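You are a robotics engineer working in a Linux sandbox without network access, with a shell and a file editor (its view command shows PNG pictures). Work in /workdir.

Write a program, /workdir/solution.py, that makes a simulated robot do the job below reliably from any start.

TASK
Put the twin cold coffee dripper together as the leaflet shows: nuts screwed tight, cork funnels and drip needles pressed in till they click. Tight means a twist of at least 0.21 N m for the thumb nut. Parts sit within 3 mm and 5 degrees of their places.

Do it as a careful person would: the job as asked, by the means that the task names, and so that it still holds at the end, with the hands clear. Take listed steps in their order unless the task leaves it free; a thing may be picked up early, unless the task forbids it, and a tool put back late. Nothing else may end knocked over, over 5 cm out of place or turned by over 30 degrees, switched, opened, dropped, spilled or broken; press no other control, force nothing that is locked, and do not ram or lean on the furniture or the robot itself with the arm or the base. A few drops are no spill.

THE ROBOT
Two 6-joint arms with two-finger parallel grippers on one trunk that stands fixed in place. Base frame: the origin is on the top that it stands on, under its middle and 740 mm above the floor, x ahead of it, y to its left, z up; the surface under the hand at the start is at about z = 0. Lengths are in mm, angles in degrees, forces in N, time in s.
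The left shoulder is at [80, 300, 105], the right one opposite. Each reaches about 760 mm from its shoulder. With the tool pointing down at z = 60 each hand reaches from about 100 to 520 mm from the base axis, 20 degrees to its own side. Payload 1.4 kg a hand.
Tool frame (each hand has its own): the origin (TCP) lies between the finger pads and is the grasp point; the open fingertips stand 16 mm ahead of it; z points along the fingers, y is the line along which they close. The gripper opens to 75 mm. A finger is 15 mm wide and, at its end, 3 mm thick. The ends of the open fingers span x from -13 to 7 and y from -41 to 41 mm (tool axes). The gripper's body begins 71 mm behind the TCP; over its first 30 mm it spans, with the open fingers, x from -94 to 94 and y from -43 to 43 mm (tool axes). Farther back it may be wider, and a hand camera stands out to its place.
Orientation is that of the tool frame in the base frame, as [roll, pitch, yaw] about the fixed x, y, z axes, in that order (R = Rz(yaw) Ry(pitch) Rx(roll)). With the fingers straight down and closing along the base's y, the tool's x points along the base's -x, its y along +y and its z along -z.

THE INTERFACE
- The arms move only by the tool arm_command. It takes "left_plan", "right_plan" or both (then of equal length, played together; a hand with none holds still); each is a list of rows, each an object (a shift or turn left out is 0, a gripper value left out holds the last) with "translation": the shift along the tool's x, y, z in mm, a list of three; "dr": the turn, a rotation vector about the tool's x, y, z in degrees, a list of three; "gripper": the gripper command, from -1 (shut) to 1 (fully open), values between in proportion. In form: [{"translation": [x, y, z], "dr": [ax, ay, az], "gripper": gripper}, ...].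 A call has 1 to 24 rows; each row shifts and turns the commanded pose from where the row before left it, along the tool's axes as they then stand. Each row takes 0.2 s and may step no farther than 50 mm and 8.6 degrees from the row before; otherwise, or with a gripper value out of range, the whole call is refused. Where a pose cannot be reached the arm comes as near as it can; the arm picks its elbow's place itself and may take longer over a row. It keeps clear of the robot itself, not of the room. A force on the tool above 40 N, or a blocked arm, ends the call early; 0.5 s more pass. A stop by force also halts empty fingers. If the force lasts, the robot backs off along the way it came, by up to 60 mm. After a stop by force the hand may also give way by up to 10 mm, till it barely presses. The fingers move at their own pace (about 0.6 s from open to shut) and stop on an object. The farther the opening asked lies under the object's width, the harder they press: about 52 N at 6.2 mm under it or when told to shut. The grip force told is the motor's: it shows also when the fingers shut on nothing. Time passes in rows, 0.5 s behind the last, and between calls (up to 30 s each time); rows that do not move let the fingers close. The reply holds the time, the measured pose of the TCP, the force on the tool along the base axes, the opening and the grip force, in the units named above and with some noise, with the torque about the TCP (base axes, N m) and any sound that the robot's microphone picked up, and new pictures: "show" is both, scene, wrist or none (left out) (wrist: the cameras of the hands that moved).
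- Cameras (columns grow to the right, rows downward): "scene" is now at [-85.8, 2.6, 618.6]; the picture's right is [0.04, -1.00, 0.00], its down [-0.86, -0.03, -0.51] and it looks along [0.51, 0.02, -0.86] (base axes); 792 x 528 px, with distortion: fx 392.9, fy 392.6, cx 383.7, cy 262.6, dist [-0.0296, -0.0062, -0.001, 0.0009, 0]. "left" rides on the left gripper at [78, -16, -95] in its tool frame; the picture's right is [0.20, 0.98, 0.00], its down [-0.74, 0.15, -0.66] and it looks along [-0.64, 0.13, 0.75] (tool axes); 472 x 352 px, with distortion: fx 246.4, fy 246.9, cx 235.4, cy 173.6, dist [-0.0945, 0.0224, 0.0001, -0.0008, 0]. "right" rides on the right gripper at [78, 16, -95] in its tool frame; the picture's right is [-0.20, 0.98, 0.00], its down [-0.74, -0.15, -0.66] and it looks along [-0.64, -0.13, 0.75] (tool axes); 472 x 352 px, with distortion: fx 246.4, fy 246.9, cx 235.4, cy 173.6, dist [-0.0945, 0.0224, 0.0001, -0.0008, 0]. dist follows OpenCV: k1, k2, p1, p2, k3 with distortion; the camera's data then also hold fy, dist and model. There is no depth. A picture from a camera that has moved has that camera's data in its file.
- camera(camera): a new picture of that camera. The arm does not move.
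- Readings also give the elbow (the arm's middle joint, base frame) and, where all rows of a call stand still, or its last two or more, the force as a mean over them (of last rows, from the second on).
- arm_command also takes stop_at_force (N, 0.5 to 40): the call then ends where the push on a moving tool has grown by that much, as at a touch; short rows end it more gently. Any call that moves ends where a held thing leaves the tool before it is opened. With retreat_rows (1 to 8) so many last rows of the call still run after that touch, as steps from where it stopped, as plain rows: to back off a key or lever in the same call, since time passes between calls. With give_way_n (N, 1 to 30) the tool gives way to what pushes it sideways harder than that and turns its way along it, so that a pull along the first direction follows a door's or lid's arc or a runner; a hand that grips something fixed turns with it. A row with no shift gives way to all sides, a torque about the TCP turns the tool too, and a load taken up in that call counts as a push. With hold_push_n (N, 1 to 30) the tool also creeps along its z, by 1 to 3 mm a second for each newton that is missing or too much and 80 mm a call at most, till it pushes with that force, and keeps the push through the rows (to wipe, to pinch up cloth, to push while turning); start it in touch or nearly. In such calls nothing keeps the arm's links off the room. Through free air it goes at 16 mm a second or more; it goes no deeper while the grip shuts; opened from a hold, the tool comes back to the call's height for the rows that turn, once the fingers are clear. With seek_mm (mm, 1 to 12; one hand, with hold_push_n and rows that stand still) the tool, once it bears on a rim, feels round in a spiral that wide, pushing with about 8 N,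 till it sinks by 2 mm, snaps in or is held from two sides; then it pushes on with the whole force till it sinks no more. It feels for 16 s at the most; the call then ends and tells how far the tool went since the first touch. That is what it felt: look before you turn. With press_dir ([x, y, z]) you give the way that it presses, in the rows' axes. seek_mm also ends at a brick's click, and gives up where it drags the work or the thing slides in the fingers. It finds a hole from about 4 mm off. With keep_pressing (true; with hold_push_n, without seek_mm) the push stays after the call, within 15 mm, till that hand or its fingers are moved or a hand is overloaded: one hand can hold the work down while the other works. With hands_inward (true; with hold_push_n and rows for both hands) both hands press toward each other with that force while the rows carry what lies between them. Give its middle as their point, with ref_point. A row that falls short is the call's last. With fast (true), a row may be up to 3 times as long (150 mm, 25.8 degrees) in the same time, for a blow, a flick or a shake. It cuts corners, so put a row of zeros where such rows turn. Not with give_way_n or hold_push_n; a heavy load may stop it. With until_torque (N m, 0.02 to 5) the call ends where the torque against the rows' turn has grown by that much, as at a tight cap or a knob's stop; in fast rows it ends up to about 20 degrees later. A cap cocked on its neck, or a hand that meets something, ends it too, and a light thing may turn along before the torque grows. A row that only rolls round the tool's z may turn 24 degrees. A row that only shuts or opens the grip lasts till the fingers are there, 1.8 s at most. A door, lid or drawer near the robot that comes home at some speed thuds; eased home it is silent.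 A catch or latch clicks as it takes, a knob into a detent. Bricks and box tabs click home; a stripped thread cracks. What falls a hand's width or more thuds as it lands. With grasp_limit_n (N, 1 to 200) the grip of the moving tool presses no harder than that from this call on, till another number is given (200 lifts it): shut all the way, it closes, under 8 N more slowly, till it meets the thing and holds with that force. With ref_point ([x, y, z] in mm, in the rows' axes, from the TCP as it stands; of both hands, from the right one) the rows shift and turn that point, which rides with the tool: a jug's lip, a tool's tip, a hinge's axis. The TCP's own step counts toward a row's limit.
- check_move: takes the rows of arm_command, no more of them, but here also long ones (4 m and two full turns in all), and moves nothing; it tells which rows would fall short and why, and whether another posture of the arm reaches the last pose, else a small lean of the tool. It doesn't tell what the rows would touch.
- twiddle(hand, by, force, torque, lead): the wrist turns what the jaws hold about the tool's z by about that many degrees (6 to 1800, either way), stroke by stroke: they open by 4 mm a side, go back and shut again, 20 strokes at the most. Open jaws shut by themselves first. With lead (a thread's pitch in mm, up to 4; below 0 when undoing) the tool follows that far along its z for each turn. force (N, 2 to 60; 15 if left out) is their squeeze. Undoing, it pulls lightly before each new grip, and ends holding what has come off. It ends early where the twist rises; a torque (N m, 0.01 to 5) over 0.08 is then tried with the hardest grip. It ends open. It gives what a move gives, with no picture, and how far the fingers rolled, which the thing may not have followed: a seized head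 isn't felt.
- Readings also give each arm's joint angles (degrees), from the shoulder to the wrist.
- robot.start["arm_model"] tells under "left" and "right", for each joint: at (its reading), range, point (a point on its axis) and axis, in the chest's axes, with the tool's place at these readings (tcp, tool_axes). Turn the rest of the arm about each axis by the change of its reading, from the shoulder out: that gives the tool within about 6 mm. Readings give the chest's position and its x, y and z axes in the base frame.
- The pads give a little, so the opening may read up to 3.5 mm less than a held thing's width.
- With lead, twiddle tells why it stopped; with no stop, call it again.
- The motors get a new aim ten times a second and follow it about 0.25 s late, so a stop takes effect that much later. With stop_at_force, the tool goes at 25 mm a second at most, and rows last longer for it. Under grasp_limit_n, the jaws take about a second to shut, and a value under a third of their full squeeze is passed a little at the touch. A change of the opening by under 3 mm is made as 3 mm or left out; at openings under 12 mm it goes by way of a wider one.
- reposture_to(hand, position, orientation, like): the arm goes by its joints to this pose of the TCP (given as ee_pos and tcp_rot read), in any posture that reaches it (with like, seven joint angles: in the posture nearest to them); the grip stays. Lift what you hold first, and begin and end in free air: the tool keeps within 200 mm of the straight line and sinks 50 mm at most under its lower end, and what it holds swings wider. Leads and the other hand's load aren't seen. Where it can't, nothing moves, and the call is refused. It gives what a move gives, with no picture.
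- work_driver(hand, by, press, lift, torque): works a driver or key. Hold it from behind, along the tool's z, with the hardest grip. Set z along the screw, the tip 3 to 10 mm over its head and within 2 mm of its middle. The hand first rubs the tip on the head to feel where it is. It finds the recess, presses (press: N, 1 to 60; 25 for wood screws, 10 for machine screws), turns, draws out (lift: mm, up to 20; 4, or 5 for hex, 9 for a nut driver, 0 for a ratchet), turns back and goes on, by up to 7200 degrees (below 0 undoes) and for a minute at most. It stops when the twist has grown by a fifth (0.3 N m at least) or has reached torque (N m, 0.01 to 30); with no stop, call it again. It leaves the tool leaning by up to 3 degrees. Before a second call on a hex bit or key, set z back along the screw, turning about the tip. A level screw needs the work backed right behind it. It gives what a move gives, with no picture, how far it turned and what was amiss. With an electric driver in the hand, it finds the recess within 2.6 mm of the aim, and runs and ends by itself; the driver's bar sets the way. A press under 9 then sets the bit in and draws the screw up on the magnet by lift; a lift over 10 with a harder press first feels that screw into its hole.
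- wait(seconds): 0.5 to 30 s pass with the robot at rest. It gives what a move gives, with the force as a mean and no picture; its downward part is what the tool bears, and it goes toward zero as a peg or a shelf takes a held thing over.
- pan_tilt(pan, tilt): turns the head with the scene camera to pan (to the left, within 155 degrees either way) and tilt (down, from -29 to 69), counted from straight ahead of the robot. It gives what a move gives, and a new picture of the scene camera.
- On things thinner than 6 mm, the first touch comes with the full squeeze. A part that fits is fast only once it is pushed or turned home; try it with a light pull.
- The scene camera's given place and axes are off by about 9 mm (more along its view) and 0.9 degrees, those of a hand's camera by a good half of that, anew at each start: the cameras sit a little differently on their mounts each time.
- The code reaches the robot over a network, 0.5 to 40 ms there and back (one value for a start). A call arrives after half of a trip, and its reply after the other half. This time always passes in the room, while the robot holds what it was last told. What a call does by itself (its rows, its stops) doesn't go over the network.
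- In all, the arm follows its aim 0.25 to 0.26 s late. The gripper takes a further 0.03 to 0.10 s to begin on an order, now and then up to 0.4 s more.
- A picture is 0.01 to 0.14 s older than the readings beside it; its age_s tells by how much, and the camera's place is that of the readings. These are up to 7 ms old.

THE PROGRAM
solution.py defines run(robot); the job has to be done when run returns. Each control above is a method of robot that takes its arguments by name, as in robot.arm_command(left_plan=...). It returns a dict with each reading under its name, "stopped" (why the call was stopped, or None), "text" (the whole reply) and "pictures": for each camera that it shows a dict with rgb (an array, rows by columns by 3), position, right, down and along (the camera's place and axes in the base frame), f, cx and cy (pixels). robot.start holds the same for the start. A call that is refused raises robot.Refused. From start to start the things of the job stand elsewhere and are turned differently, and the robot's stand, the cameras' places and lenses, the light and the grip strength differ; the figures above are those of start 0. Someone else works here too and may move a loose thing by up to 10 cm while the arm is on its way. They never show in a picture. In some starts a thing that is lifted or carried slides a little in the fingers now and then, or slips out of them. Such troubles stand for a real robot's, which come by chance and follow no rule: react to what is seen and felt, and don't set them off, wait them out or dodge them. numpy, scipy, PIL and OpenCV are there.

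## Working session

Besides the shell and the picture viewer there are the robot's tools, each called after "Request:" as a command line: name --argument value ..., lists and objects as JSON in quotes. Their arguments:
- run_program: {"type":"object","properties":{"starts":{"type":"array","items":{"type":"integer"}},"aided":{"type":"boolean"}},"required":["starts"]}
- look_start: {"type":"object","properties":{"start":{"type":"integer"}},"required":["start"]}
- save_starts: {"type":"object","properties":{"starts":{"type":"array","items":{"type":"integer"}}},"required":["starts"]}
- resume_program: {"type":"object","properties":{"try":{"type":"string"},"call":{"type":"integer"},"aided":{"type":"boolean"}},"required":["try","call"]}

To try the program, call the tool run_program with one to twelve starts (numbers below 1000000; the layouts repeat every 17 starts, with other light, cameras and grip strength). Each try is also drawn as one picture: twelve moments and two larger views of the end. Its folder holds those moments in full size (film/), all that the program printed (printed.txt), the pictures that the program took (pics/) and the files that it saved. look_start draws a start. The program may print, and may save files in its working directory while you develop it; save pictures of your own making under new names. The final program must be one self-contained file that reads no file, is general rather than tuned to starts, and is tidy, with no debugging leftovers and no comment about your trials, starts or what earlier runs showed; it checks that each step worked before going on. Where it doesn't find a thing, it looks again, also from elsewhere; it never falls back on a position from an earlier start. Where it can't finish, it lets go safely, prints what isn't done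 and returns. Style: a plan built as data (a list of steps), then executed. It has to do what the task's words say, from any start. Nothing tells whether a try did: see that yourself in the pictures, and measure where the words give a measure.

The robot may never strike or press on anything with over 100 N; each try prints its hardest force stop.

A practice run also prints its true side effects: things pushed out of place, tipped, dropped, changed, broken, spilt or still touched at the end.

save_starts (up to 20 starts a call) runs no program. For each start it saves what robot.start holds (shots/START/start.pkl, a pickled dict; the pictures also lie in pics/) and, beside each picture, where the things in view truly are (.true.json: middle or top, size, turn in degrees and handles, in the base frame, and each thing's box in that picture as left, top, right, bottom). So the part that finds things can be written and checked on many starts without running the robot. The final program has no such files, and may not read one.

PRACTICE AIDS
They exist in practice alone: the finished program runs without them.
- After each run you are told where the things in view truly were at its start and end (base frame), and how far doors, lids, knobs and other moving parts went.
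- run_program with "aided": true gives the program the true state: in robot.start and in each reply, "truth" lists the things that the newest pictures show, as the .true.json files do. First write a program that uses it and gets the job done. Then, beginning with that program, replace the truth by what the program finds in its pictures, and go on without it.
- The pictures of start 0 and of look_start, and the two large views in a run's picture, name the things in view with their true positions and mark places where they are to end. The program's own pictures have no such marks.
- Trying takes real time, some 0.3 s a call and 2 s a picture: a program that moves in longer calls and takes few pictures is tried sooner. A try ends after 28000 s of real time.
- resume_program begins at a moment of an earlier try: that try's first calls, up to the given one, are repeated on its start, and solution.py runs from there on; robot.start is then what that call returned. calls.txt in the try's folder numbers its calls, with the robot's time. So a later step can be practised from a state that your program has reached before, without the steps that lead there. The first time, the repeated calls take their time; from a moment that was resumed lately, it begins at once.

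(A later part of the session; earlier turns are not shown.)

View /tmp/a.png

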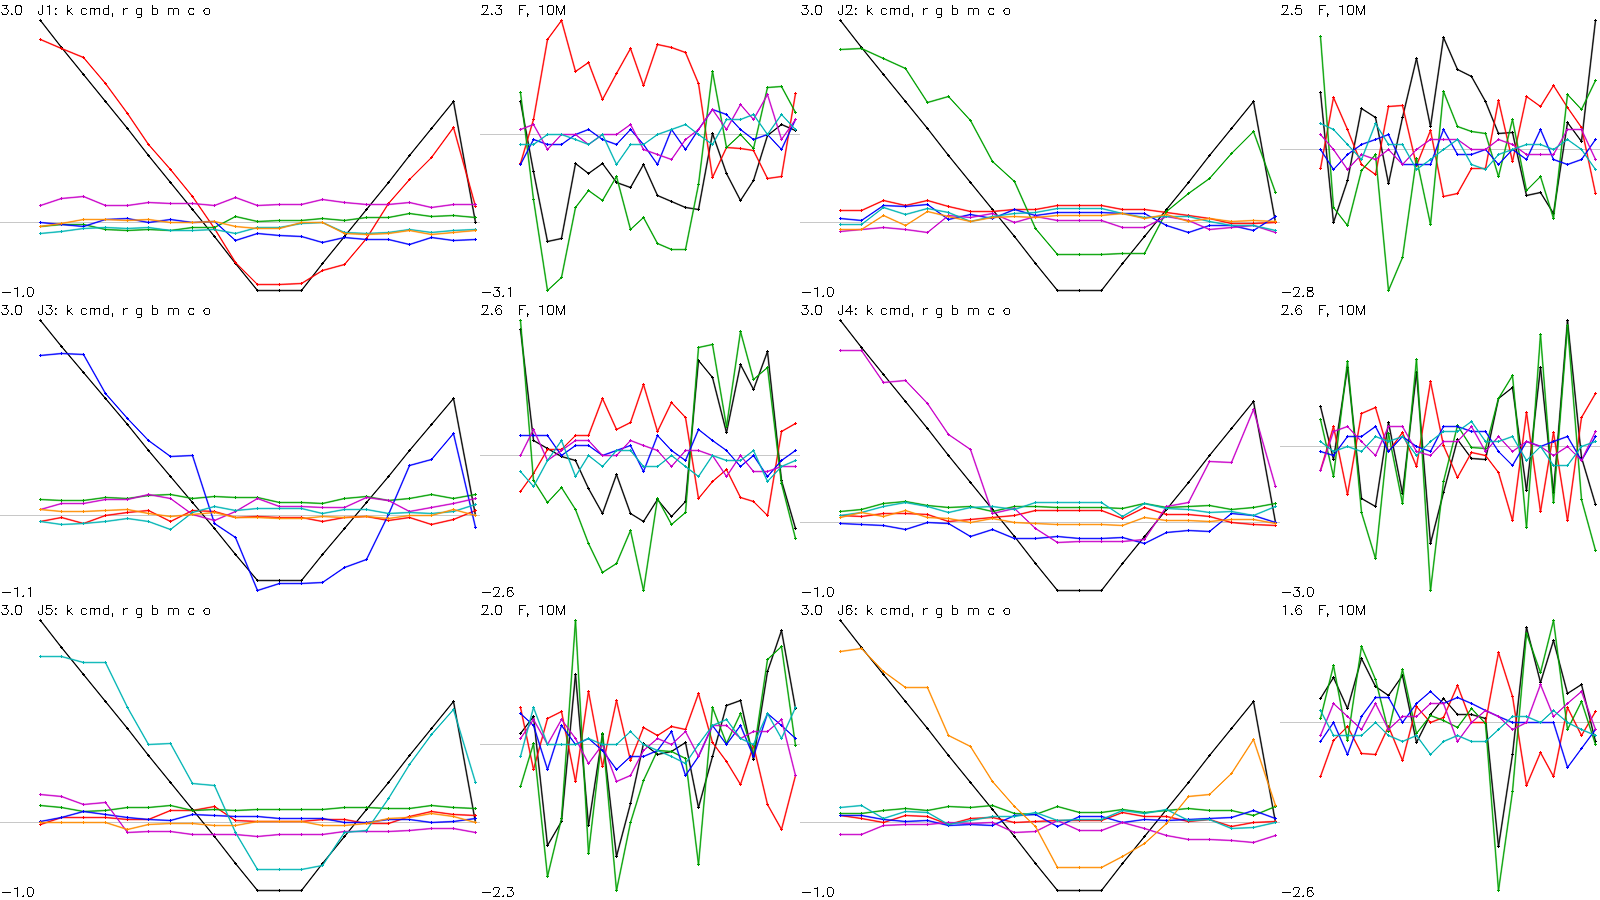

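```bash
cd /workdir; ls; ls dev runs; cat dev/ik.py
```

```text
dev
pics
runs
shots
solution.py
start0
dev:
ba.py
ba1.py
ba2.py
ba3.py
ba4.py
ba5.py
fing.py
ik.py
kin.py
mont.py
plot.py
probe_base.py
probe_lib.py
vis.py

runs:
002_start0
003_start0
004_start0
005_start0
006_start0
007_start0
008_start0
009_start0
import numpy as np
from scipy.spatial.transform import Rotation as Rot
def rx(a): c,s=np.cos(np.radians(a)),np.sin(np.radians(a)); return np.array([[1,0,0],[0,c,-s],[0,s,c]])
def ry(a): c,s=np.cos(np.radians(a)),np.sin(np.radians(a)); return np.array([[c,0,s],[0,1,0],[-s,0,c]])
def rz(a): c,s=np.cos(np.radians(a)),np.sin(np.radians(a)); return np.array([[c,-s,0],[s,c,0],[0,0,1]])
LIM=np.array([[-148,148],[-88,118],[2,175],[-88,88],[-88,88],[-118,118]])
def inner(q7,side):
    return np.array([-side*q7[0],q7[1],q7[3],q7[4],-side*(q7[5]-90),-side*q7[6]])
def fk(q,side):
    B=np.array([60,300*side,0.]);A=rz(q[0]);S=B+A@[20,0,105.1]
    E=S+A@ry(q[1])@[0,0,264];J=E+A@ry(q[1]+q[2])@[-60,0,245];R4=A@ry(q[1]+q[2]+q[3]);W=J+R4@[0,0,74]
    R=R4@rx(q[4])@rz(q[5]);return W+R@[44,0,166.3],R,(S,E,J,W)
def ik(p,R,side):
    W=p-R@[44,0,166.3]-[60,300*side,0]
    a=np.degrees(np.arctan2(W[1],W[0]));M=rz(-a)@R
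    pitch=np.degrees(np.arctan2(M[0,2],M[2,2]))%360;psi=-np.degrees(np.arcsin(M[1,2]));gam=np.degrees(np.arctan2(M[1,0],M[1,1]))
    r=np.hypot(W[0],W[1])-20-74*np.sin(np.radians(pitch));h=W[2]-105.1-74*np.cos(np.radians(pitch))
    L=np.hypot(60,245);d=np.hypot(r,h);c=(d*d-264**2-L*L)/(2*264*L)
    if abs(c)>1: return None
    e=np.arccos(c);q2=np.degrees(np.arctan2(r,h)-np.arctan2(L*np.sin(e),264+L*np.cos(e)));q3=np.degrees(e+np.arctan2(60,245))
    return np.array([a,q2,q3,pitch-q2-q3,psi,gam])
def margin(q): return -99 if q is None else min((q-LIM[:,0]).min(),(LIM[:,1]-q).min())
def tool(az,lean): return rz(az)@ry(180-lean)
```

```bash
cd /workdir; cat dev/probe_lib.py | head -150; cat dev/vis.py; cat dev/ba.py
```

```text
import numpy as np, pickle, time, cv2
from scipy.spatial.transform import Rotation as Rot
def rpy(a): return Rot.from_euler('xyz',a,degrees=True).as_matrix()
def torpy(R): return Rot.from_matrix(R).as_euler('xyz',degrees=True)
def tool(az,lean,roll=0):
    return (Rot.from_euler('z',az,degrees=True)*Rot.from_euler('y',180-lean,degrees=True)*Rot.from_euler('z',roll,degrees=True)).as_matrix()
class Log:
    def __init__(s,r): s.r=r; s.log=[('start',{},r.start)]; s.start=r.start; s.Refused=r.Refused; s.last=r.start
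    def __getattr__(s,n):
        def f(**k):
            o=getattr(s.r,n)(**k); s.log.append((n,k,o))
            if 'left_ee_pos' in o: s.last=o
            return o
        return f
    def save(s): pickle.dump(s.log,open('log.pkl','wb'))
def pose(o,h): return np.array(o[h+'_ee_pos']),rpy(o[h+'_tcp_rot'])
def rows(p0,R0,p1,R1,step=40,ang=8):
    rv=Rot.from_matrix(R0.T@R1).as_rotvec()
    n=int(max(1,np.ceil(np.linalg.norm(p1-p0)/step),np.ceil(np.degrees(np.linalg.norm(rv))/ang)))
    out=[];R=R0
    for i in range(n):
        out.append(dict(translation=list(R.T@(p1-p0)/n),dr=list(np.degrees(rv/n))));R=R@Rot.from_rotvec(rv/n).as_matrix()
    return out
import numpy as np
from scipy.spatial.transform import Rotation as Rot
def rx(a): c,s=np.cos(np.radians(a)),np.sin(np.radians(a)); return np.array([[1,0,0],[0,c,-s],[0,s,c]])
def ry(a): c,s=np.cos(np.radians(a)),np.sin(np.radians(a)); return np.array([[c,0,s],[0,1,0],[-s,0,c]])
def rz(a): c,s=np.cos(np.radians(a)),np.sin(np.radians(a)); return np.array([[c,-s,0],[s,c,0],[0,0,1]])
LIM=np.array([[-148,148],[-88,118],[2,175],[-88,88],[-88,88],[-118,118]])
def inner(q7,side):
    return np.array([-side*q7[0],q7[1],q7[3],q7[4],-side*(q7[5]-90),-side*q7[6]])
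def fk(q,side):
    B=np.array([60,300*side,0.]);A=rz(q[0]);S=B+A@[20,0,105.1]
    E=S+A@ry(q[1])@[0,0,264];J=E+A@ry(q[1]+q[2])@[-60,0,245];R4=A@ry(q[1]+q[2]+q[3]);W=J+R4@[0,0,74]
    R=R4@rx(q[4])@rz(q[5]);return W+R@[44,0,166.3],R,(S,E,J,W)
def ik(p,R,side):
    W=p-R@[44,0,166.3]-[60,300*side,0]
    a=np.degrees(np.arctan2(W[1],W[0]));M=rz(-a)@R
    pitch=np.degrees(np.arctan2(M[0,2],M[2,2]))%360;psi=-np.degrees(np.arcsin(M[1,2]));gam=np.degrees(np.arctan2(M[1,0],M[1,1]))
    r=np.hypot(W[0],W[1])-20-74*np.sin(np.radians(pitch));h=W[2]-105.1-74*np.cos(np.radians(pitch))
    L=np.hypot(60,245);d=np.hypot(r,h);c=(d*d-264**2-L*L)/(2*264*L)
    if abs(c)>1: return None
    e=np.arccos(c);q2=np.degrees(np.arctan2(r,h)-np.arctan2(L*np.sin(e),264+L*np.cos(e)));q3=np.degrees(e+np.arctan2(60,245))
    return np.array([a,q2,q3,pitch-q2-q3,psi,gam])
def margin(q): return -99 if q is None else min((q-LIM[:,0]).min(),(LIM[:,1]-q).min())
def tool(az,lean): return rz(az)@ry(180-lean)
SIDE={'left':1,'right':-1}
class Mover:
    def __init__(s,r): s.r=r; s.cmd={h:pose(r.start,h) for h in SIDE}
    def send(s,h,poses,**k):
        p,R=s.cmd[h];rs=[]
        for p1,R1 in poses:
            rs+=rows(p,R,p1,R1,45,8.3);p,R=p1,R1
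        show=k.pop('show','none');grip=k.pop('grip',None)
        if grip is not None: rs[0]['gripper']=grip
        rs+=[dict(translation=[0,0,0])]
        while rs:
            o=s.r.arm_command(**{h+'_plan':rs[:24]},show=show if len(rs)<=24 else 'none',**k);rs=rs[24:]
            if o['stopped'] or 'out of reach' in o['text']: print('STOP',o['stopped'],[l for l in o['text'].split('\n') if 'reach' in l]); s.cmd[h]=pose(o,h); return o
        s.cmd[h]=(p,R);return o
    def joint(s,h,*targets,**k):
        sd=SIDE[h];q0=ik(*s.cmd[h],sd);poses=[]
        for p,R in targets:
            q1=ik(np.array(p,float),R,sd);assert margin(q1)>0,(p,q1)
            n=int(np.ceil(max(np.abs(q1-q0).max()/5,1)))
            poses+=[fk(q0+(q1-q0)*(i+1)/n,sd)[:2] for i in range(n)];q0=q1
        return s.send(h,poses,**k)
    def line(s,h,*targets,**k): return s.send(h,[(np.array(p,float),R) for p,R in targets],**k)
CAMR={'left':np.array([[0.20,0.98,0],[-0.74,0.15,-0.66],[-0.64,0.13,0.75]]).T,'right':np.array([[-0.20,0.98,0],[-0.74,-0.15,-0.66],[-0.64,-0.13,0.75]]).T}
CAMT={'left':np.array([78,-16,-95.]),'right':np.array([78,16,-95.])}
def aim(h,target,dist,az,lean,up=0.2):
    R=tool(az,lean);d=CAMR[h]@[0,-up,1];d/=np.linalg.norm(d)
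    return np.array(target)-R@(CAMT[h]+d*dist),R
import numpy as np, cv2, pickle, json
from scipy.spatial.transform import Rotation as Rot
class Cam:
    def __init__(s,p,rgb=None):
        s.t=np.array(p['position'],float); s.R=Rot.from_matrix(np.c_[p['right'],p['down'],p['along']]).as_matrix()
        s.f=np.array([p['f'],p['fy']]); s.c=np.array([p['cx'],p['cy']]); s.k=np.array(p['dist']); s.rgb=p.get('rgb',rgb)
    def proj(s,P,R=None,t=None):
        Q=(np.asarray(P,float)-(s.t if t is None else t))@(s.R if R is None else R)
        z=np.maximum(Q[...,2],1e-3); x=Q[...,0]/z;y=Q[...,1]/z;r2=np.minimum(x*x+y*y,3);k=s.k
        d=1+r2*(k[0]+r2*k[1])
        return np.stack([(x*d+2*k[2]*x*y+k[3]*(r2+2*x*x))*s.f[0]+s.c[0],(y*d+k[2]*(r2+2*y*y)+2*k[3]*x*y)*s.f[1]+s.c[1]],-1)
    def ray(s,uv):
        uv=np.array(uv,float).reshape(-1,1,2)
        n=cv2.undistortPointsIter(uv,np.array([[s.f[0],0,s.c[0]],[0,s.f[1],s.c[1]],[0,0,1]]),s.k,None,None,(3,30,1e-9)).reshape(-1,2)
        return np.c_[n,np.ones(len(n))]@s.R.T
    def onz(s,uv,z):
        d=s.ray(uv); return s.t+d*((z-s.t[2])/d[:,2])[:,None]
def circ(c,r,z,n=60):
    a=np.linspace(0,2*np.pi,n); return np.c_[c[0]+r*np.cos(a),c[1]+r*np.sin(a),np.full(n,z)]
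def draw(img,uv,S,col=(0,255,0)):
    if np.abs(uv).max()<3000: cv2.polylines(img,[np.round(((uv+.5)*S-.5)*8).astype(np.int32)],False,col,1,cv2.LINE_AA,3)
def boxlines(c,sz,z0,z1):
    x,y=sz[0]/2,sz[1]/2;L=[]
    P=[(-x,-y),(x,-y),(x,y),(-x,y)]
    for i in range(4):
        a,b=P[i],P[(i+1)%4]
        for z in (z0,z1): L.append(np.linspace([c[0]+a[0],c[1]+a[1],z],[c[0]+b[0],c[1]+b[1],z],12))
        L.append(np.linspace([c[0]+a[0],c[1]+a[1],z0],[c[0]+a[0],c[1]+a[1],z1],5))
    return L
def overlay(cam,truth,S=2):
    img=cv2.resize(cam.rgb,None,fx=S,fy=S,interpolation=cv2.INTER_CUBIC)
    for t in truth:
        c=t['centre'];z0,z1=t['foot_top_z']
        if ((np.array(c)-cam.t)@cam.R)[2]<30: continue
        if t['size'][0]==t['size'][1]:
            for z in (z0,z1): draw(img,cam.proj(circ(c,t['size'][0]/2,z)),S)
        else:
            for l in boxlines(c,t['size'][1::-1],z0,z1): draw(img,cam.proj(l),S)
    return img
def save(f,img): cv2.imwrite(f,img[...,::-1])
import numpy as np, cv2, pickle, sys
from vis import *
from scipy.optimize import least_squares
from scipy.sparse import lil_matrix
G0=dict(bx=375,by=0,bl=145,bw=55,bh=20,pr=28,py=50,sy=115,sw=9,sl=29,
 shx=245,shl=132,shw=29,shz=22,shr=20,shy=50,sdr=5,sdy=115,
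 lgz=120,lgw=8,lgl=28,str=3.5,rkx=490,rky=0,rkl=73,rkw=38,rkh=18,
 cupr=27,cupi=24,cupz=12,cupf=19,lidr=28,lidz=8,lidh=9,lidp=24,ckr=28,ckz=8,ckh=4.5,ckd=12,ckp=24,nutr=12.5,nuth=4,flr=27,fli=25,tkr=28,tki=26,tkz=8,tkp=23,mfr=23,mfz=3,mkr=6,mkz=46,
 nx=230,ny=-215,nsp=28,nl=48,nw=15,nh=25,nkr=6,nkz=72,ncr=8,ncz=28,nsr=3,ntop=96,ckt=16,nutt=16,cupt=68,flt=72)
def ring(c,r,z,n=36):
    a=np.arange(n)*2*np.pi/n+.03
    return np.c_[c[0]+r*np.cos(a),c[1]+r*np.sin(a),np.full(n,z)],np.c_[-np.sin(a),np.cos(a),np.zeros(n)]
def seg(a,b,n):
    a=np.array(a,float);b=np.array(b,float);t=(np.arange(n)+1)/(n+1)
    return a+(b-a)*t[:,None],np.tile((b-a)/np.linalg.norm(b-a),(n,1))
def rect(c,hx,hy,z,nx,ny):
    x,y=c
    return [seg((x+s*hx,y-hy,z),(x+s*hx,y+hy,z),ny) for s in (1,-1)]+[seg((x-hx,y+s*hy,z),(x+hx,y+s*hy,z),nx) for s in (1,-1)]
def posts(c,hx,hy,z0,z1,n): return [seg((c[0]+a*hx,c[1]+b*hy,z0),(c[0]+a*hx,c[1]+b*hy,z1),n) for a in (1,-1) for b in (1,-1)]
def sides(c,r,z0,z1,eye,n):
    d=eye[:2]-c;D=np.linalg.norm(d)
    a=np.arctan2(d[1],d[0]);b=np.arccos(min(r/D,1))
    return [seg((c[0]+r*np.cos(a+s*b),c[1]+r*np.sin(a+s*b),z0),(c[0]+r*np.cos(a+s*b),c[1]+r*np.sin(a+s*b),z1),n) for s in (1,-1)]
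def model(g,y0,loose,eye):
    E=[];S=[];T=[]
    def add(tag,cs):
        for c in cs: E.append(c);T.extend([tag]*len(c[0]))
    g=type('G',(),g)
    b=(g.bx,y0+g.by);add('base',rect(b,g.bw,g.bl,g.bh,14,36));S.append(('b',b,g.bw,g.bl,0,g.bh))
    add('basefoot',rect(b,g.bw,g.bl,0,6,12)+posts(b,g.bw,g.bl,0,g.bh,2))
    s=(g.shx,y0);add('shelf',rect(s,g.shw,g.shl,g.shz,8,30)+rect(s,g.shw,g.shl,g.shz-10,4,10));S.append(('b',s,g.shw,g.shl,g.shz-10,g.shz))
    r=(g.rkx,y0+g.rky);add('rack',rect(r,g.rkw,g.rkl,g.rkh,8,14));S.append(('b',r,g.rkw,g.rkl,0,g.rkh))
    r=(g.nx,y0+g.ny);add('nrack',rect(r,g.nw,g.nl,g.nh,5,12));S.append(('b',r,g.nw,g.nl,0,g.nh))
    for k in (1,-1):
        add('pocket',[ring((b[0],b[1]+k*g.py),g.pr,g.bh)]);add('slot',rect((b[0],b[1]+k*g.sy),g.sl,g.sw,g.bh,8,3))
        add('shole',[ring((s[0],s[1]+k*g.shy),g.shr,g.shz,24)]);add('sd',[ring((s[0],s[1]+k*g.sdy),g.sdr,g.shz,10)])
        c=np.array([490,y0+50*k]);add('leg',posts(c,g.lgl,g.lgw,g.rkh,g.lgz,10)+rect(c,g.lgl,g.lgw,g.lgz,6,2));S.append(('b',c,g.lgl,g.lgw,0,g.lgz))
        add('stud',sides(c,g.str,g.lgz,146,eye,4));S.append(('c',c,g.str,0,148))
        c=np.array([230,y0+g.ny+g.nsp*k]);add('needle',[ring(c,g.nkr,g.ntop,12),ring(c,g.nkr,g.nkz,12),ring(c,g.ncr,g.ncz,12)]+sides(c,g.nkr,g.nkz,96,eye,4)+sides(c,g.nsr,g.ncz,g.nkz,eye,4));S+=[('c',c,g.nkr,g.nkz,96),('c',c,g.nsr,0,96)]
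    for n,c in loose:
        def cyl(r,z0,z1,foot=True,ns=None,nr=36,solid=True):
            add(n,[ring(c,r,z1,nr)]+([ring(c,r,z0,nr)] if foot else [])+sides(c,r,z0,z1,eye,ns or 2))
            if solid: S.append(('c',c,r,z0,z1))
        if n=='cup': cyl(g.cupr,g.cupz,68,ns=8);add(n,[ring(c,g.cupi,68)]+sides(c,g.cupf,0,g.cupz,eye,3)+[ring(c,g.cupf,0)]);S.append(('c',c,g.cupf,0,20))
        if n=='lid': cyl(g.lidr,g.lidz,16);add(n,[ring(c,g.lidh,16,14)])
        if n=='funnel': cyl(g.ckr,g.ckz,g.ckt,solid=False);S.append(('c',c,g.ckr,g.ckz,g.ckd));add(n,[ring(c,g.ckh,g.ckd,12)])
        if n=='nut': cyl(g.nutr,0,g.nutt,nr=20);add(n,[ring(c,g.nuth,g.nutt,10)])
        if n=='flask': cyl(g.flr,0,72,ns=8)
        if n=='tank': cyl(g.tkr,g.tkz,95,ns=12)
        if n=='filter': cyl(g.mfr,0,g.mfz,foot=False,ns=1);cyl(g.mkr,g.mkz,60,nr=12,ns=3)
    return np.vstack([e[0] for e in E]),np.vstack([e[1] for e in E]),np.array(T),S
def hidden(P,eye,S,e=.3):
    D=eye-P;hid=np.zeros(len(P),bool);D=np.where(np.abs(D)<1e-9,1e-9,D)
    for s in S:
        z0,z1=s[-2:];ta=(z0+e-P[:,2])/D[:,2];tb=(z1-e-P[:,2])/D[:,2];lo=np.maximum(np.minimum(ta,tb),0);hi=np.minimum(np.maximum(ta,tb),1)
        Q=P[:,:2]-s[1]
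        if s[0]=='b':
            for k in (0,1):
                ta=(-s[2+k]+e-Q[:,k])/D[:,k];tb=(s[2+k]-e-Q[:,k])/D[:,k];lo=np.maximum(lo,np.minimum(ta,tb));hi=np.minimum(hi,np.maximum(ta,tb))
        else:
            a=(D[:,:2]**2).sum(1);b=(Q*D[:,:2]).sum(1);c=(Q**2).sum(1)-(s[2]-e)**2;d=b*b-a*c;sq=np.sqrt(np.maximum(d,0))
            lo=np.maximum(lo,(-b-sq)/a);hi=np.where(d>0,np.minimum(hi,(-b+sq)/a),-1)
        hid|=lo<hi
    return hid
def prep(cam):
    cam.img=cv2.GaussianBlur(np.sqrt(cam.rgb.astype(np.float32)+8)*20,(0,0),.6)
    cam.gx=cv2.Sobel(cam.img,-1,1,0)/8;cam.gy=cv2.Sobel(cam.img,-1,0,1)/8
def samp(img,uv): return cv2.remap(img,uv[...,0].astype(np.float32),uv[...,1].astype(np.float32),cv2.INTER_LINEAR,borderMode=cv2.BORDER_REPLICATE)
def project(cam,P,T,S):
    uv=cam.proj(P);d=cam.proj(P+T*.2)-uv;n=np.c_[d[:,1],-d[:,0]]/np.maximum(np.linalg.norm(d,axis=1),1e-9)[:,None]
    h,w=cam.rgb.shape[:2];Q=(P-cam.t)@cam.R
    ok=(Q[:,2]>20)&(np.hypot(Q[:,0],Q[:,1])<1.6*Q[:,2])&(uv[:,0]>3)&(uv[:,0]<w-4)&(uv[:,1]>3)&(uv[:,1]<h-4)&~hidden(P,cam.t,S)
    if cam.mask is not None:
        i=np.clip(np.round(uv).astype(int),0,[w-1,h-1]);ok&=~cam.mask[i[:,1],i[:,0]]
    return uv,n,ok
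def strength(cam,uv,n):
    g=samp(cam.gx,uv)*n[...,0,None]+samp(cam.gy,uv)*n[...,1,None]
    return np.sqrt((g*g).mean(-1))
def edges(cam,uv,n,rng):
    t=np.arange(-rng-.5,rng+.6,.5);s=strength(cam,uv[:,None]+n[:,None]*t[:,None],n[:,None])
    pk=(s[:,1:-1]>=s[:,:-2])&(s[:,1:-1]>s[:,2:]);sc=np.where(pk,np.minimum(s[:,1:-1],12)*np.exp(-.5*(t[1:-1]/(.7*rng))**2),0)
    i=sc.argmax(1)+1;r=np.arange(len(s));a,b,c=s[r,i-1],s[r,i],s[r,i+1]
    off=t[i]+.25*(a-c)/np.minimum(a-2*b+c,-1e-6)
    return off,np.where(sc.max(1)>0,b,0)
def coarse(cam,P,T,S,span=30):
    best=(-1,)
    R0=cam.R.copy()
    for roll in np.arange(-6,6.1,1.):
        cam.R=R0@Rot.from_rotvec([0,0,np.radians(roll)]).as_matrix();uv,n,ok=project(cam,P,T,S)
        Q=(P[ok]-cam.t)@cam.R;n=n[ok];uv=uv[ok]
        J=[(cam.proj(P[ok],cam.R@Rot.from_rotvec(np.eye(3)[k]*1e-3).as_matrix())-uv)*1e3 for k in (0,1)]
        a=np.arange(-span,span+1,2)/cam.f[0];A,B=[x.ravel() for x in np.meshgrid(a,a)]
        s=np.minimum(strength(cam,uv[None]+A[:,None,None]*J[0]+B[:,None,None]*J[1],n[None]),5).mean(1);i=s.argmax()
        if s[i]>best[0]: best=(s[i],cam.R@Rot.from_rotvec([A[i],B[i],0]).as_matrix())
    cam.R=best[1]
def fitcam(cam,mdl,ranges,t0=None,sig=8):
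    t0=cam.t.copy() if t0 is None else t0
    for rng in ranges:
        P,T,tag,S=mdl(cam.t);uv,n,ok=project(cam,P,T,S);P,uv,n=P[ok],uv[ok],n[ok];off,st=edges(cam,uv,n,rng);k=st>1.5
        P,n,tg=P[k],n[k],(uv+n*off[:,None])[k];sc=max(.3,rng/6)
        f=lambda x:np.r_[((cam.proj(P,cam.R@Rot.from_rotvec(x[:3]/250).as_matrix(),cam.t+x[3:])-tg)*n).sum(1),(cam.t+x[3:]-t0)/sig*sc]
        o=least_squares(f,np.zeros(6),loss='cauchy',f_scale=sc);x=o.x
        cam.R=cam.R@Rot.from_rotvec(x[:3]/250).as_matrix();cam.t=cam.t+x[3:]
    return np.median(np.abs(o.fun)),(np.abs(o.fun)<.7).sum(),len(P)
def show(cam,mdl,S=3):
    P,T,tag,So=mdl(cam.t);uv,n,ok=project(cam,P,T,So);img=cv2.resize(cam.rgb,None,fx=S,fy=S,interpolation=cv2.INTER_CUBIC)
    for u in uv[ok]: cv2.circle(img,tuple(np.round(((u+.5)*S-.5)*8).astype(int)),9,(0,255,0),-1,cv2.LINE_AA,3)
    return img
def gripmask(hand):
    m=np.zeros((352,472),np.uint8)
    cv2.fillPoly(m,[np.array([(165,122),(172,135),(165,200),(146,298),(225,300),(240,280),(275,280),(280,200),(297,148),(310,155),(385,245),(412,310),(375,352),(55,352),(55,315),(22,255),(40,225),(120,172)])],1)
    m=cv2.dilate(m,np.ones((11,11),np.uint8))>0
    return m if hand=='left' else m[:,::-1]
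```

```bash
cd /workdir; cat dev/ba5.py; cat dev/fing.py; ls shots/0 shots/0/pics; cat shots/0/pics/000_scene.true.json | head -60
```

```text
exec(open('ba4.py').read().split("for h,sd in")[0])
def fk2(q,sd,dl):
    B=np.array([60,300*sd,0.]);A=rz(q[0]);S=B+A@[20+dl[0],0,105.1]
    E=S+A@ry(q[1])@[0,0,264+dl[1]];J=E+A@ry(q[1]+q[2])@[-60,0,245+dl[2]];R4=A@ry(q[1]+q[2]+q[3]);W=J+R4@[0,0,74+dl[3]]
    R=R4@rx(q[4])@rz(q[5]);return W+R@[44,0,166.3],R
for h,sd in (('left',1),('right',-1)):
    C=[c for c in cams if c.name==h and c.i not in (13,28,29)]
    D=[]
    for c in C:
        p=np.array(c.o[h+'_ee_pos']);R=Rot.from_euler('xyz',c.o[h+'_tcp_rot'],degrees=True).as_matrix();q=ik(p,R,sd)
        D.append((q,torques(q,sd),R.T@(c.t0-p),R.T@c.R0,c))
    mt=np.mean([d[2] for d in D],0);mR=Rot.from_matrix([d[3] for d in D]).mean().as_matrix()
    grp=dict(off=6,mt=3,mr=3,flex=6,play=6,bt=3,br=3,dl=4,gain=6)
    for use in (['off','mt','mr','bt'],['off','mt','mr','bt','br'],['off','mt','mr','dl'],['off','mt','mr','gain'],['off','mt','mr','gain','flex'],['off','mt','mr','bt','flex'],['off','mt','mr','bt','play'],list(grp)):
        def un(x):
            o={};i=0
            for k,n in grp.items():
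                o[k]=x[i:i+n] if k in use else np.zeros(n);i+=n*(k in use)
            return type('X',(),o)
        def f(x,full=False):
            X=un(x);r=[]
            for q,tau,_,_,c in D:
                p,R=fk2(q+X.off+X.flex*tau+X.play*np.tanh(tau/.05)+X.gain*(q-[0,25,76,80,0,0])/100,sd,X.dl);Rb=Rot.from_rotvec(np.radians(X.br)).as_matrix();B=np.array([60,300*sd,0]);p=B+Rb@(p-B)+X.bt;R=Rb@R
                t=p+R@(mt+X.mt);Rc=R@Rot.from_rotvec(np.radians(X.mr)).as_matrix()@mR
                r.append(np.r_[(c.t+c.R[:,2]*150)-(t+Rc[:,2]*150),3*np.degrees(Rot.from_matrix(c.R@Rc.T).as_rotvec())])
            return np.array(r) if full else np.r_[np.ravel(r),x*.1]
        o=least_squares(f,np.zeros(sum(grp[k] for k in use)),loss='soft_l1');r=f(o.x,True);X=un(o.x)
        print(h,' '.join(f'{k}{getattr(X,k)}' for k in use));print('   rms',np.sqrt((r**2).mean(0))/[1,1,1,3,3,3])
from ba import *
np.set_printoptions(precision=2,suppress=True,linewidth=200)
MT=np.array([77.85,-16.15,-95.2]);MR=Rot.from_matrix(np.array([[0.2028,0.9792,0.0],[-0.7388,0.1535,-0.6561],[-0.6426,0.1326,0.7546]]).T).as_matrix()
def mk(p,hand,w):
    c=Cam(p);c.mask=None
    if hand=='right': c.rgb=np.ascontiguousarray(c.rgb[:,::-1]);c.c=np.array([471-c.c[0],c.c[1]]);c.k=c.k*[1,1,1,-1,1]
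    prep(c);c.t=MT.copy();c.R=MR.copy();c.w=w;return c
log=pickle.load(open('../runs/006_start0/log.pkl','rb'))
groups=[]
for h in ('left','right'):
    groups.append([mk(o['pictures'][h],h,o[h+'_grip_width']) for n,k,o in log[1:] if h in o.get('pictures',{})][:6])
for s in range(1,17):
    d=pickle.load(open(f'../shots/{s}/start.pkl','rb'))
    for h in ('left','right'): groups.append([mk(d['pictures'][h],h,75)])
A=lambda x,y:(x/4-.375,y/4+100-.375);B=lambda x,y:(x/2-.25,(y-1008)/2+100-.25)
pts={'a1':(A(645,129),B(404,1087)),'a2':(A(662,134),B(413,1089)),'a3':(A(662,175),B(412,1109)),'a5':(A(548,243),B(372,1145)),'a6':(A(175,532),B(226,1296)),'a7':(A(120,613),B(208,1336)),'a8':(A(283,866),B(234,1440)),'a9':(A(385,657),B(341,1357)),
'b1':(A(1190,230),B(521,1108)),'b2':(A(1208,229),B(530,1108)),'b3':(A(1166,288),B(511,1137)),'b5':(A(1292,370),B(561,1177)),'b6':(A(1505,622),B(665,1330)),'b7':(A(1613,858),B(694,1433)),'b8':(A(985,752),B(355,1370))}
c=groups[0][0];c.t=MT+[3.2,.5,-5];V={}
for k,(u,v) in pts.items():
    s=-1 if k[0]=='a' else 1
    o=least_squares(lambda x:np.r_[c.proj(x+[0,s*37.5,0])-u,c.proj(x+[0,s*15,0])-v],[0,0,0.]);V[k]=o.x;print(k,o.x,o.fun.round(1))
def onplane(u,ax,val,s):
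    d=c.ray(u)[0];o=c.t-[0,s*37.5,0];return o+d*(val-o[ax])/d[ax]
V['a4']=onplane(A(540,800),1,-2,-1);V['b4']=onplane(A(1125,740),1,2,1);V['b9']=onplane(A(1120,758),2,V['b8'][2],1);V['b10']=onplane(A(945,778),2,V['b8'][2],1);V['b11']=onplane(A(908,850),2,V['b8'][2],1)
for g in groups[0]+groups[1]: g.t=c.t.copy()
E=[('a1','a5'),('a5','a6'),('a6','a7'),('a7','a8'),('a2','a3'),('a3','a4'),('a1','a2'),('b1','b2'),('b2','b5'),('b5','b6'),('b6','b7'),('b1','b3'),('b3','b4'),('b8','b9'),('b10','b11')]
keys=list(V);X=np.array([V[k] for k in keys]);X0=X.copy()
def fm(X,w):
    out=[];e=[]
    for i,(a,b) in enumerate(E):
        s=np.array([0,(-.5 if a[0]=='a' else .5)*w,0]);L=np.linalg.norm(X0[keys.index(a)]-X0[keys.index(b)]);n=int(np.clip(L/1.5,2,20))
        out.append(seg(X[keys.index(a)]+s,X[keys.index(b)]+s,n));use=not((a in('b8','b10','a7') and w<55) or (a in('a2','a3','b1','b3') and w<25));e+=[use]*n
    return np.vstack([o[0] for o in out]),np.vstack([o[1] for o in out]),np.array(e)
for g in groups[1:]:
    cam=g[0];P,T,_=fm(X,75);best=(0,)
    for dx in np.arange(-8,9,1.):
      for dy in np.arange(-8,9,1.):
        for dz in np.arange(-8,9,2.):
            cam.t=MT+MR@[dx,dy,dz];uv=cam.proj(P);d=cam.proj(P+T*.2)-uv;n=np.c_[d[:,1],-d[:,0]];n/=np.linalg.norm(n,axis=1)[:,None]
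            s=np.minimum(strength(cam,uv[None],n[None]),10).mean()
            if s>best[0]: best=(s,cam.t)
    for x in g: x.t=best[1].copy()
for rng in (4,3,3,2,2,2,1.5,1.5):
    ng=X.size;N=ng+6*len(groups);H=np.zeros((N,N));b=np.zeros(N);res=[]
    for gi,g in enumerate(groups):
      for cam in g:
        P,T,use=fm(X,cam.w);uv,n,ok=project(cam,P,T,[]);off,st=edges(cam,uv,n,rng);ok&=use&(st>4);d=lambda u:((u-uv)*n).sum(1)[ok]
        J=np.zeros((ok.sum(),ng+6))
        for j in range(ng): X2=X.copy();X2.flat[j]+=.05;J[:,j]=d(cam.proj(fm(X2,cam.w)[0]))/.05
        for j in range(3): J[:,ng+j]=d(cam.proj(P,cam.R@Rot.from_rotvec(np.eye(3)[j]*1e-3).as_matrix()))/np.degrees(1e-3);J[:,ng+3+j]=d(cam.proj(P,None,cam.t+np.eye(3)[j]*.1))/.1
        r=off[ok];w=1/(1+(r/max(.3,rng/5))**2);idx=np.r_[np.arange(ng),ng+6*gi+np.arange(6)];H[np.ix_(idx,idx)]+=J.T@(J*w[:,None]);b[idx]+=J.T@(w*r);res+=list(r)
      i=ng+6*gi+np.arange(6);pw=.25/np.r_[[.6]*3,[3.]*3]**2;H[i,i]+=pw;b[i]-=pw*np.r_[np.degrees(Rot.from_matrix(MR.T@cam.R).as_rotvec()),cam.t-MT]
    i=np.arange(ng);H[i,i]+=.02;b[i]-=.001*(X-X0).ravel()
    x=np.linalg.solve(H,b);X=X+x[:ng].reshape(-1,3)
    for gi,g in enumerate(groups):
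        y=x[ng+6*gi:][:6]
        for cam in g: cam.R=cam.R@Rot.from_rotvec(np.radians(y[:3])).as_matrix();cam.t=cam.t+y[3:]
    print(rng,np.median(np.abs(res)))
print({k:X[i].round(2).tolist() for i,k in enumerate(keys)})
M=np.array([np.r_[g[0].t-MT,np.degrees(Rot.from_matrix(g[0].R@MR.T).as_rotvec())] for g in groups]);print(M[:12]);print(M.mean(0),M.std(0))
shots/0:
pics
start.pkl

shots/0/pics:
000_left.json
000_left.png
000_left.true.json
000_right.json
000_right.png
000_right.true.json
000_scene.json
000_scene.png
000_scene.true.json
{"time_s": 0.0, "things": [{"name": "dripper shelf", "centre": [245.0, -30.0, 17.0], "size": [264.0, 58.0, 10.0], "yaw": -90.0, "tilt": 0, "foot_top_z": [12.0, 22.0], "box": [329, 258, 483, 296]}, {"name": "dripper leg", "centre": [490.0, 20.0, 76.0], "size": [16.0, 56.0, 144.0], "yaw": -90.0, "tilt": 0, "foot_top_z": [4.0, 148.0], "box": [380, 121, 390, 184]}, {"name": "coffee flask", "centre": [113.0, -52.0, 36.0], "size": [54.0, 54.0, 72.0], "yaw": -65.0, "tilt": 0, "foot_top_z": [0.0, 72.0], "box": [402, 321, 440, 370]}, {"name": "grounds cup", "centre": [398.0, 277.0, 34.0], "size": [54.0, 54.0, 68.0], "yaw": -13.0, "tilt": 0, "foot_top_z": [0.0, 68.0], "box": [231, 175, 267, 215]}, {"name": "mesh filter", "centre": [231.0, 335.0, 30.0], "size": [46.0, 46.0, 60.0], "yaw": 12.0, "tilt": 0, "foot_top_z": [0.0, 60.0], "box": [187, 260, 217, 291]}, {"name": "water tank", "centre": [506.0, 275.0, 48.0], "size": [56.0, 56.0, 95.0], "yaw": -175.0, "tilt": 0, "foot_top_z": [0.0, 95.0], "box": [241, 125, 280, 177]}, {"name": "tank lid", "centre": [464.0, 172.0, 8.0], "size": [56.0, 56.0, 16.0], "yaw": 104.0, "tilt": 0, "foot_top_z": [0.0, 16.0], "box": [297, 171, 325, 194]}, {"name": "dripper leg", "centre": [490.0, -80.0, 76.0], "size":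 [16.0, 56.0, 144.0], "yaw": -90.0, "tilt": 0, "foot_top_z": [4.0, 148.0], "box": [428, 123, 443, 186]}, {"name": "coffee flask", "centre": [235.0, -333.0, 36.0], "size": [54.0, 54.0, 72.0], "yaw": -85.0, "tilt": 0, "foot_top_z": [0.0, 72.0], "box": [561, 260, 611, 307]}, {"name": "grounds cup", "centre": [339.0, -254.0, 34.0], "size": [54.0, 54.0, 68.0], "yaw": -24.0, "tilt": 0, "foot_top_z": [0.0, 68.0], "box": [513, 209, 552, 250]}, {"name": "mesh filter", "centre": [132.0, -232.0, 30.0], "size": [46.0, 46.0, 60.0], "yaw": -8.0, "tilt": 0, "foot_top_z": [0.0, 60.0], "box": [513, 331, 543, 361]}, {"name": "water tank", "centre": [653.0, -326.0, 48.0], "size": [56.0, 56.0, 95.0], "yaw": -99.0, "tilt": 0, "foot_top_z": [0.0, 95.0], "box": [525, 88, 565, 139]}, {"name": "tank lid", "centre": [477.0, -155.0, 8.0], "size": [56.0, 56.0, 16.0], "yaw": -170.0, "tilt": 0, "foot_top_z": [0.0, 16.0], "box": [455, 172, 483, 195]}, {"name": "cork funnel", "centre": [106.0, 101.0, 8.0], "size": [56.0, 56.0, 16.0], "yaw": 166.0, "tilt": 0, "foot_top_z": [0.0, 16.0], "box": [305, 334, 341, 369]}, {"name": "thumb nut", "centre": [200.0, 244.0, 8.0], "size": [28.0, 28.0, 16.0], "yaw": -12.0, "tilt": 0, "foot_top_z": [0.0, 16.0], "box": [239, 286, 258, 303]}, {"name": "drip needle", "centre": [230.0, -217.0, 52.0], "size": [16.0, 16.0, 88.0], "yaw": 90.0, "tilt": 0, "foot_top_z": [8.0, 96.0], "box": [511, 263, 532, 291]}]}
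```

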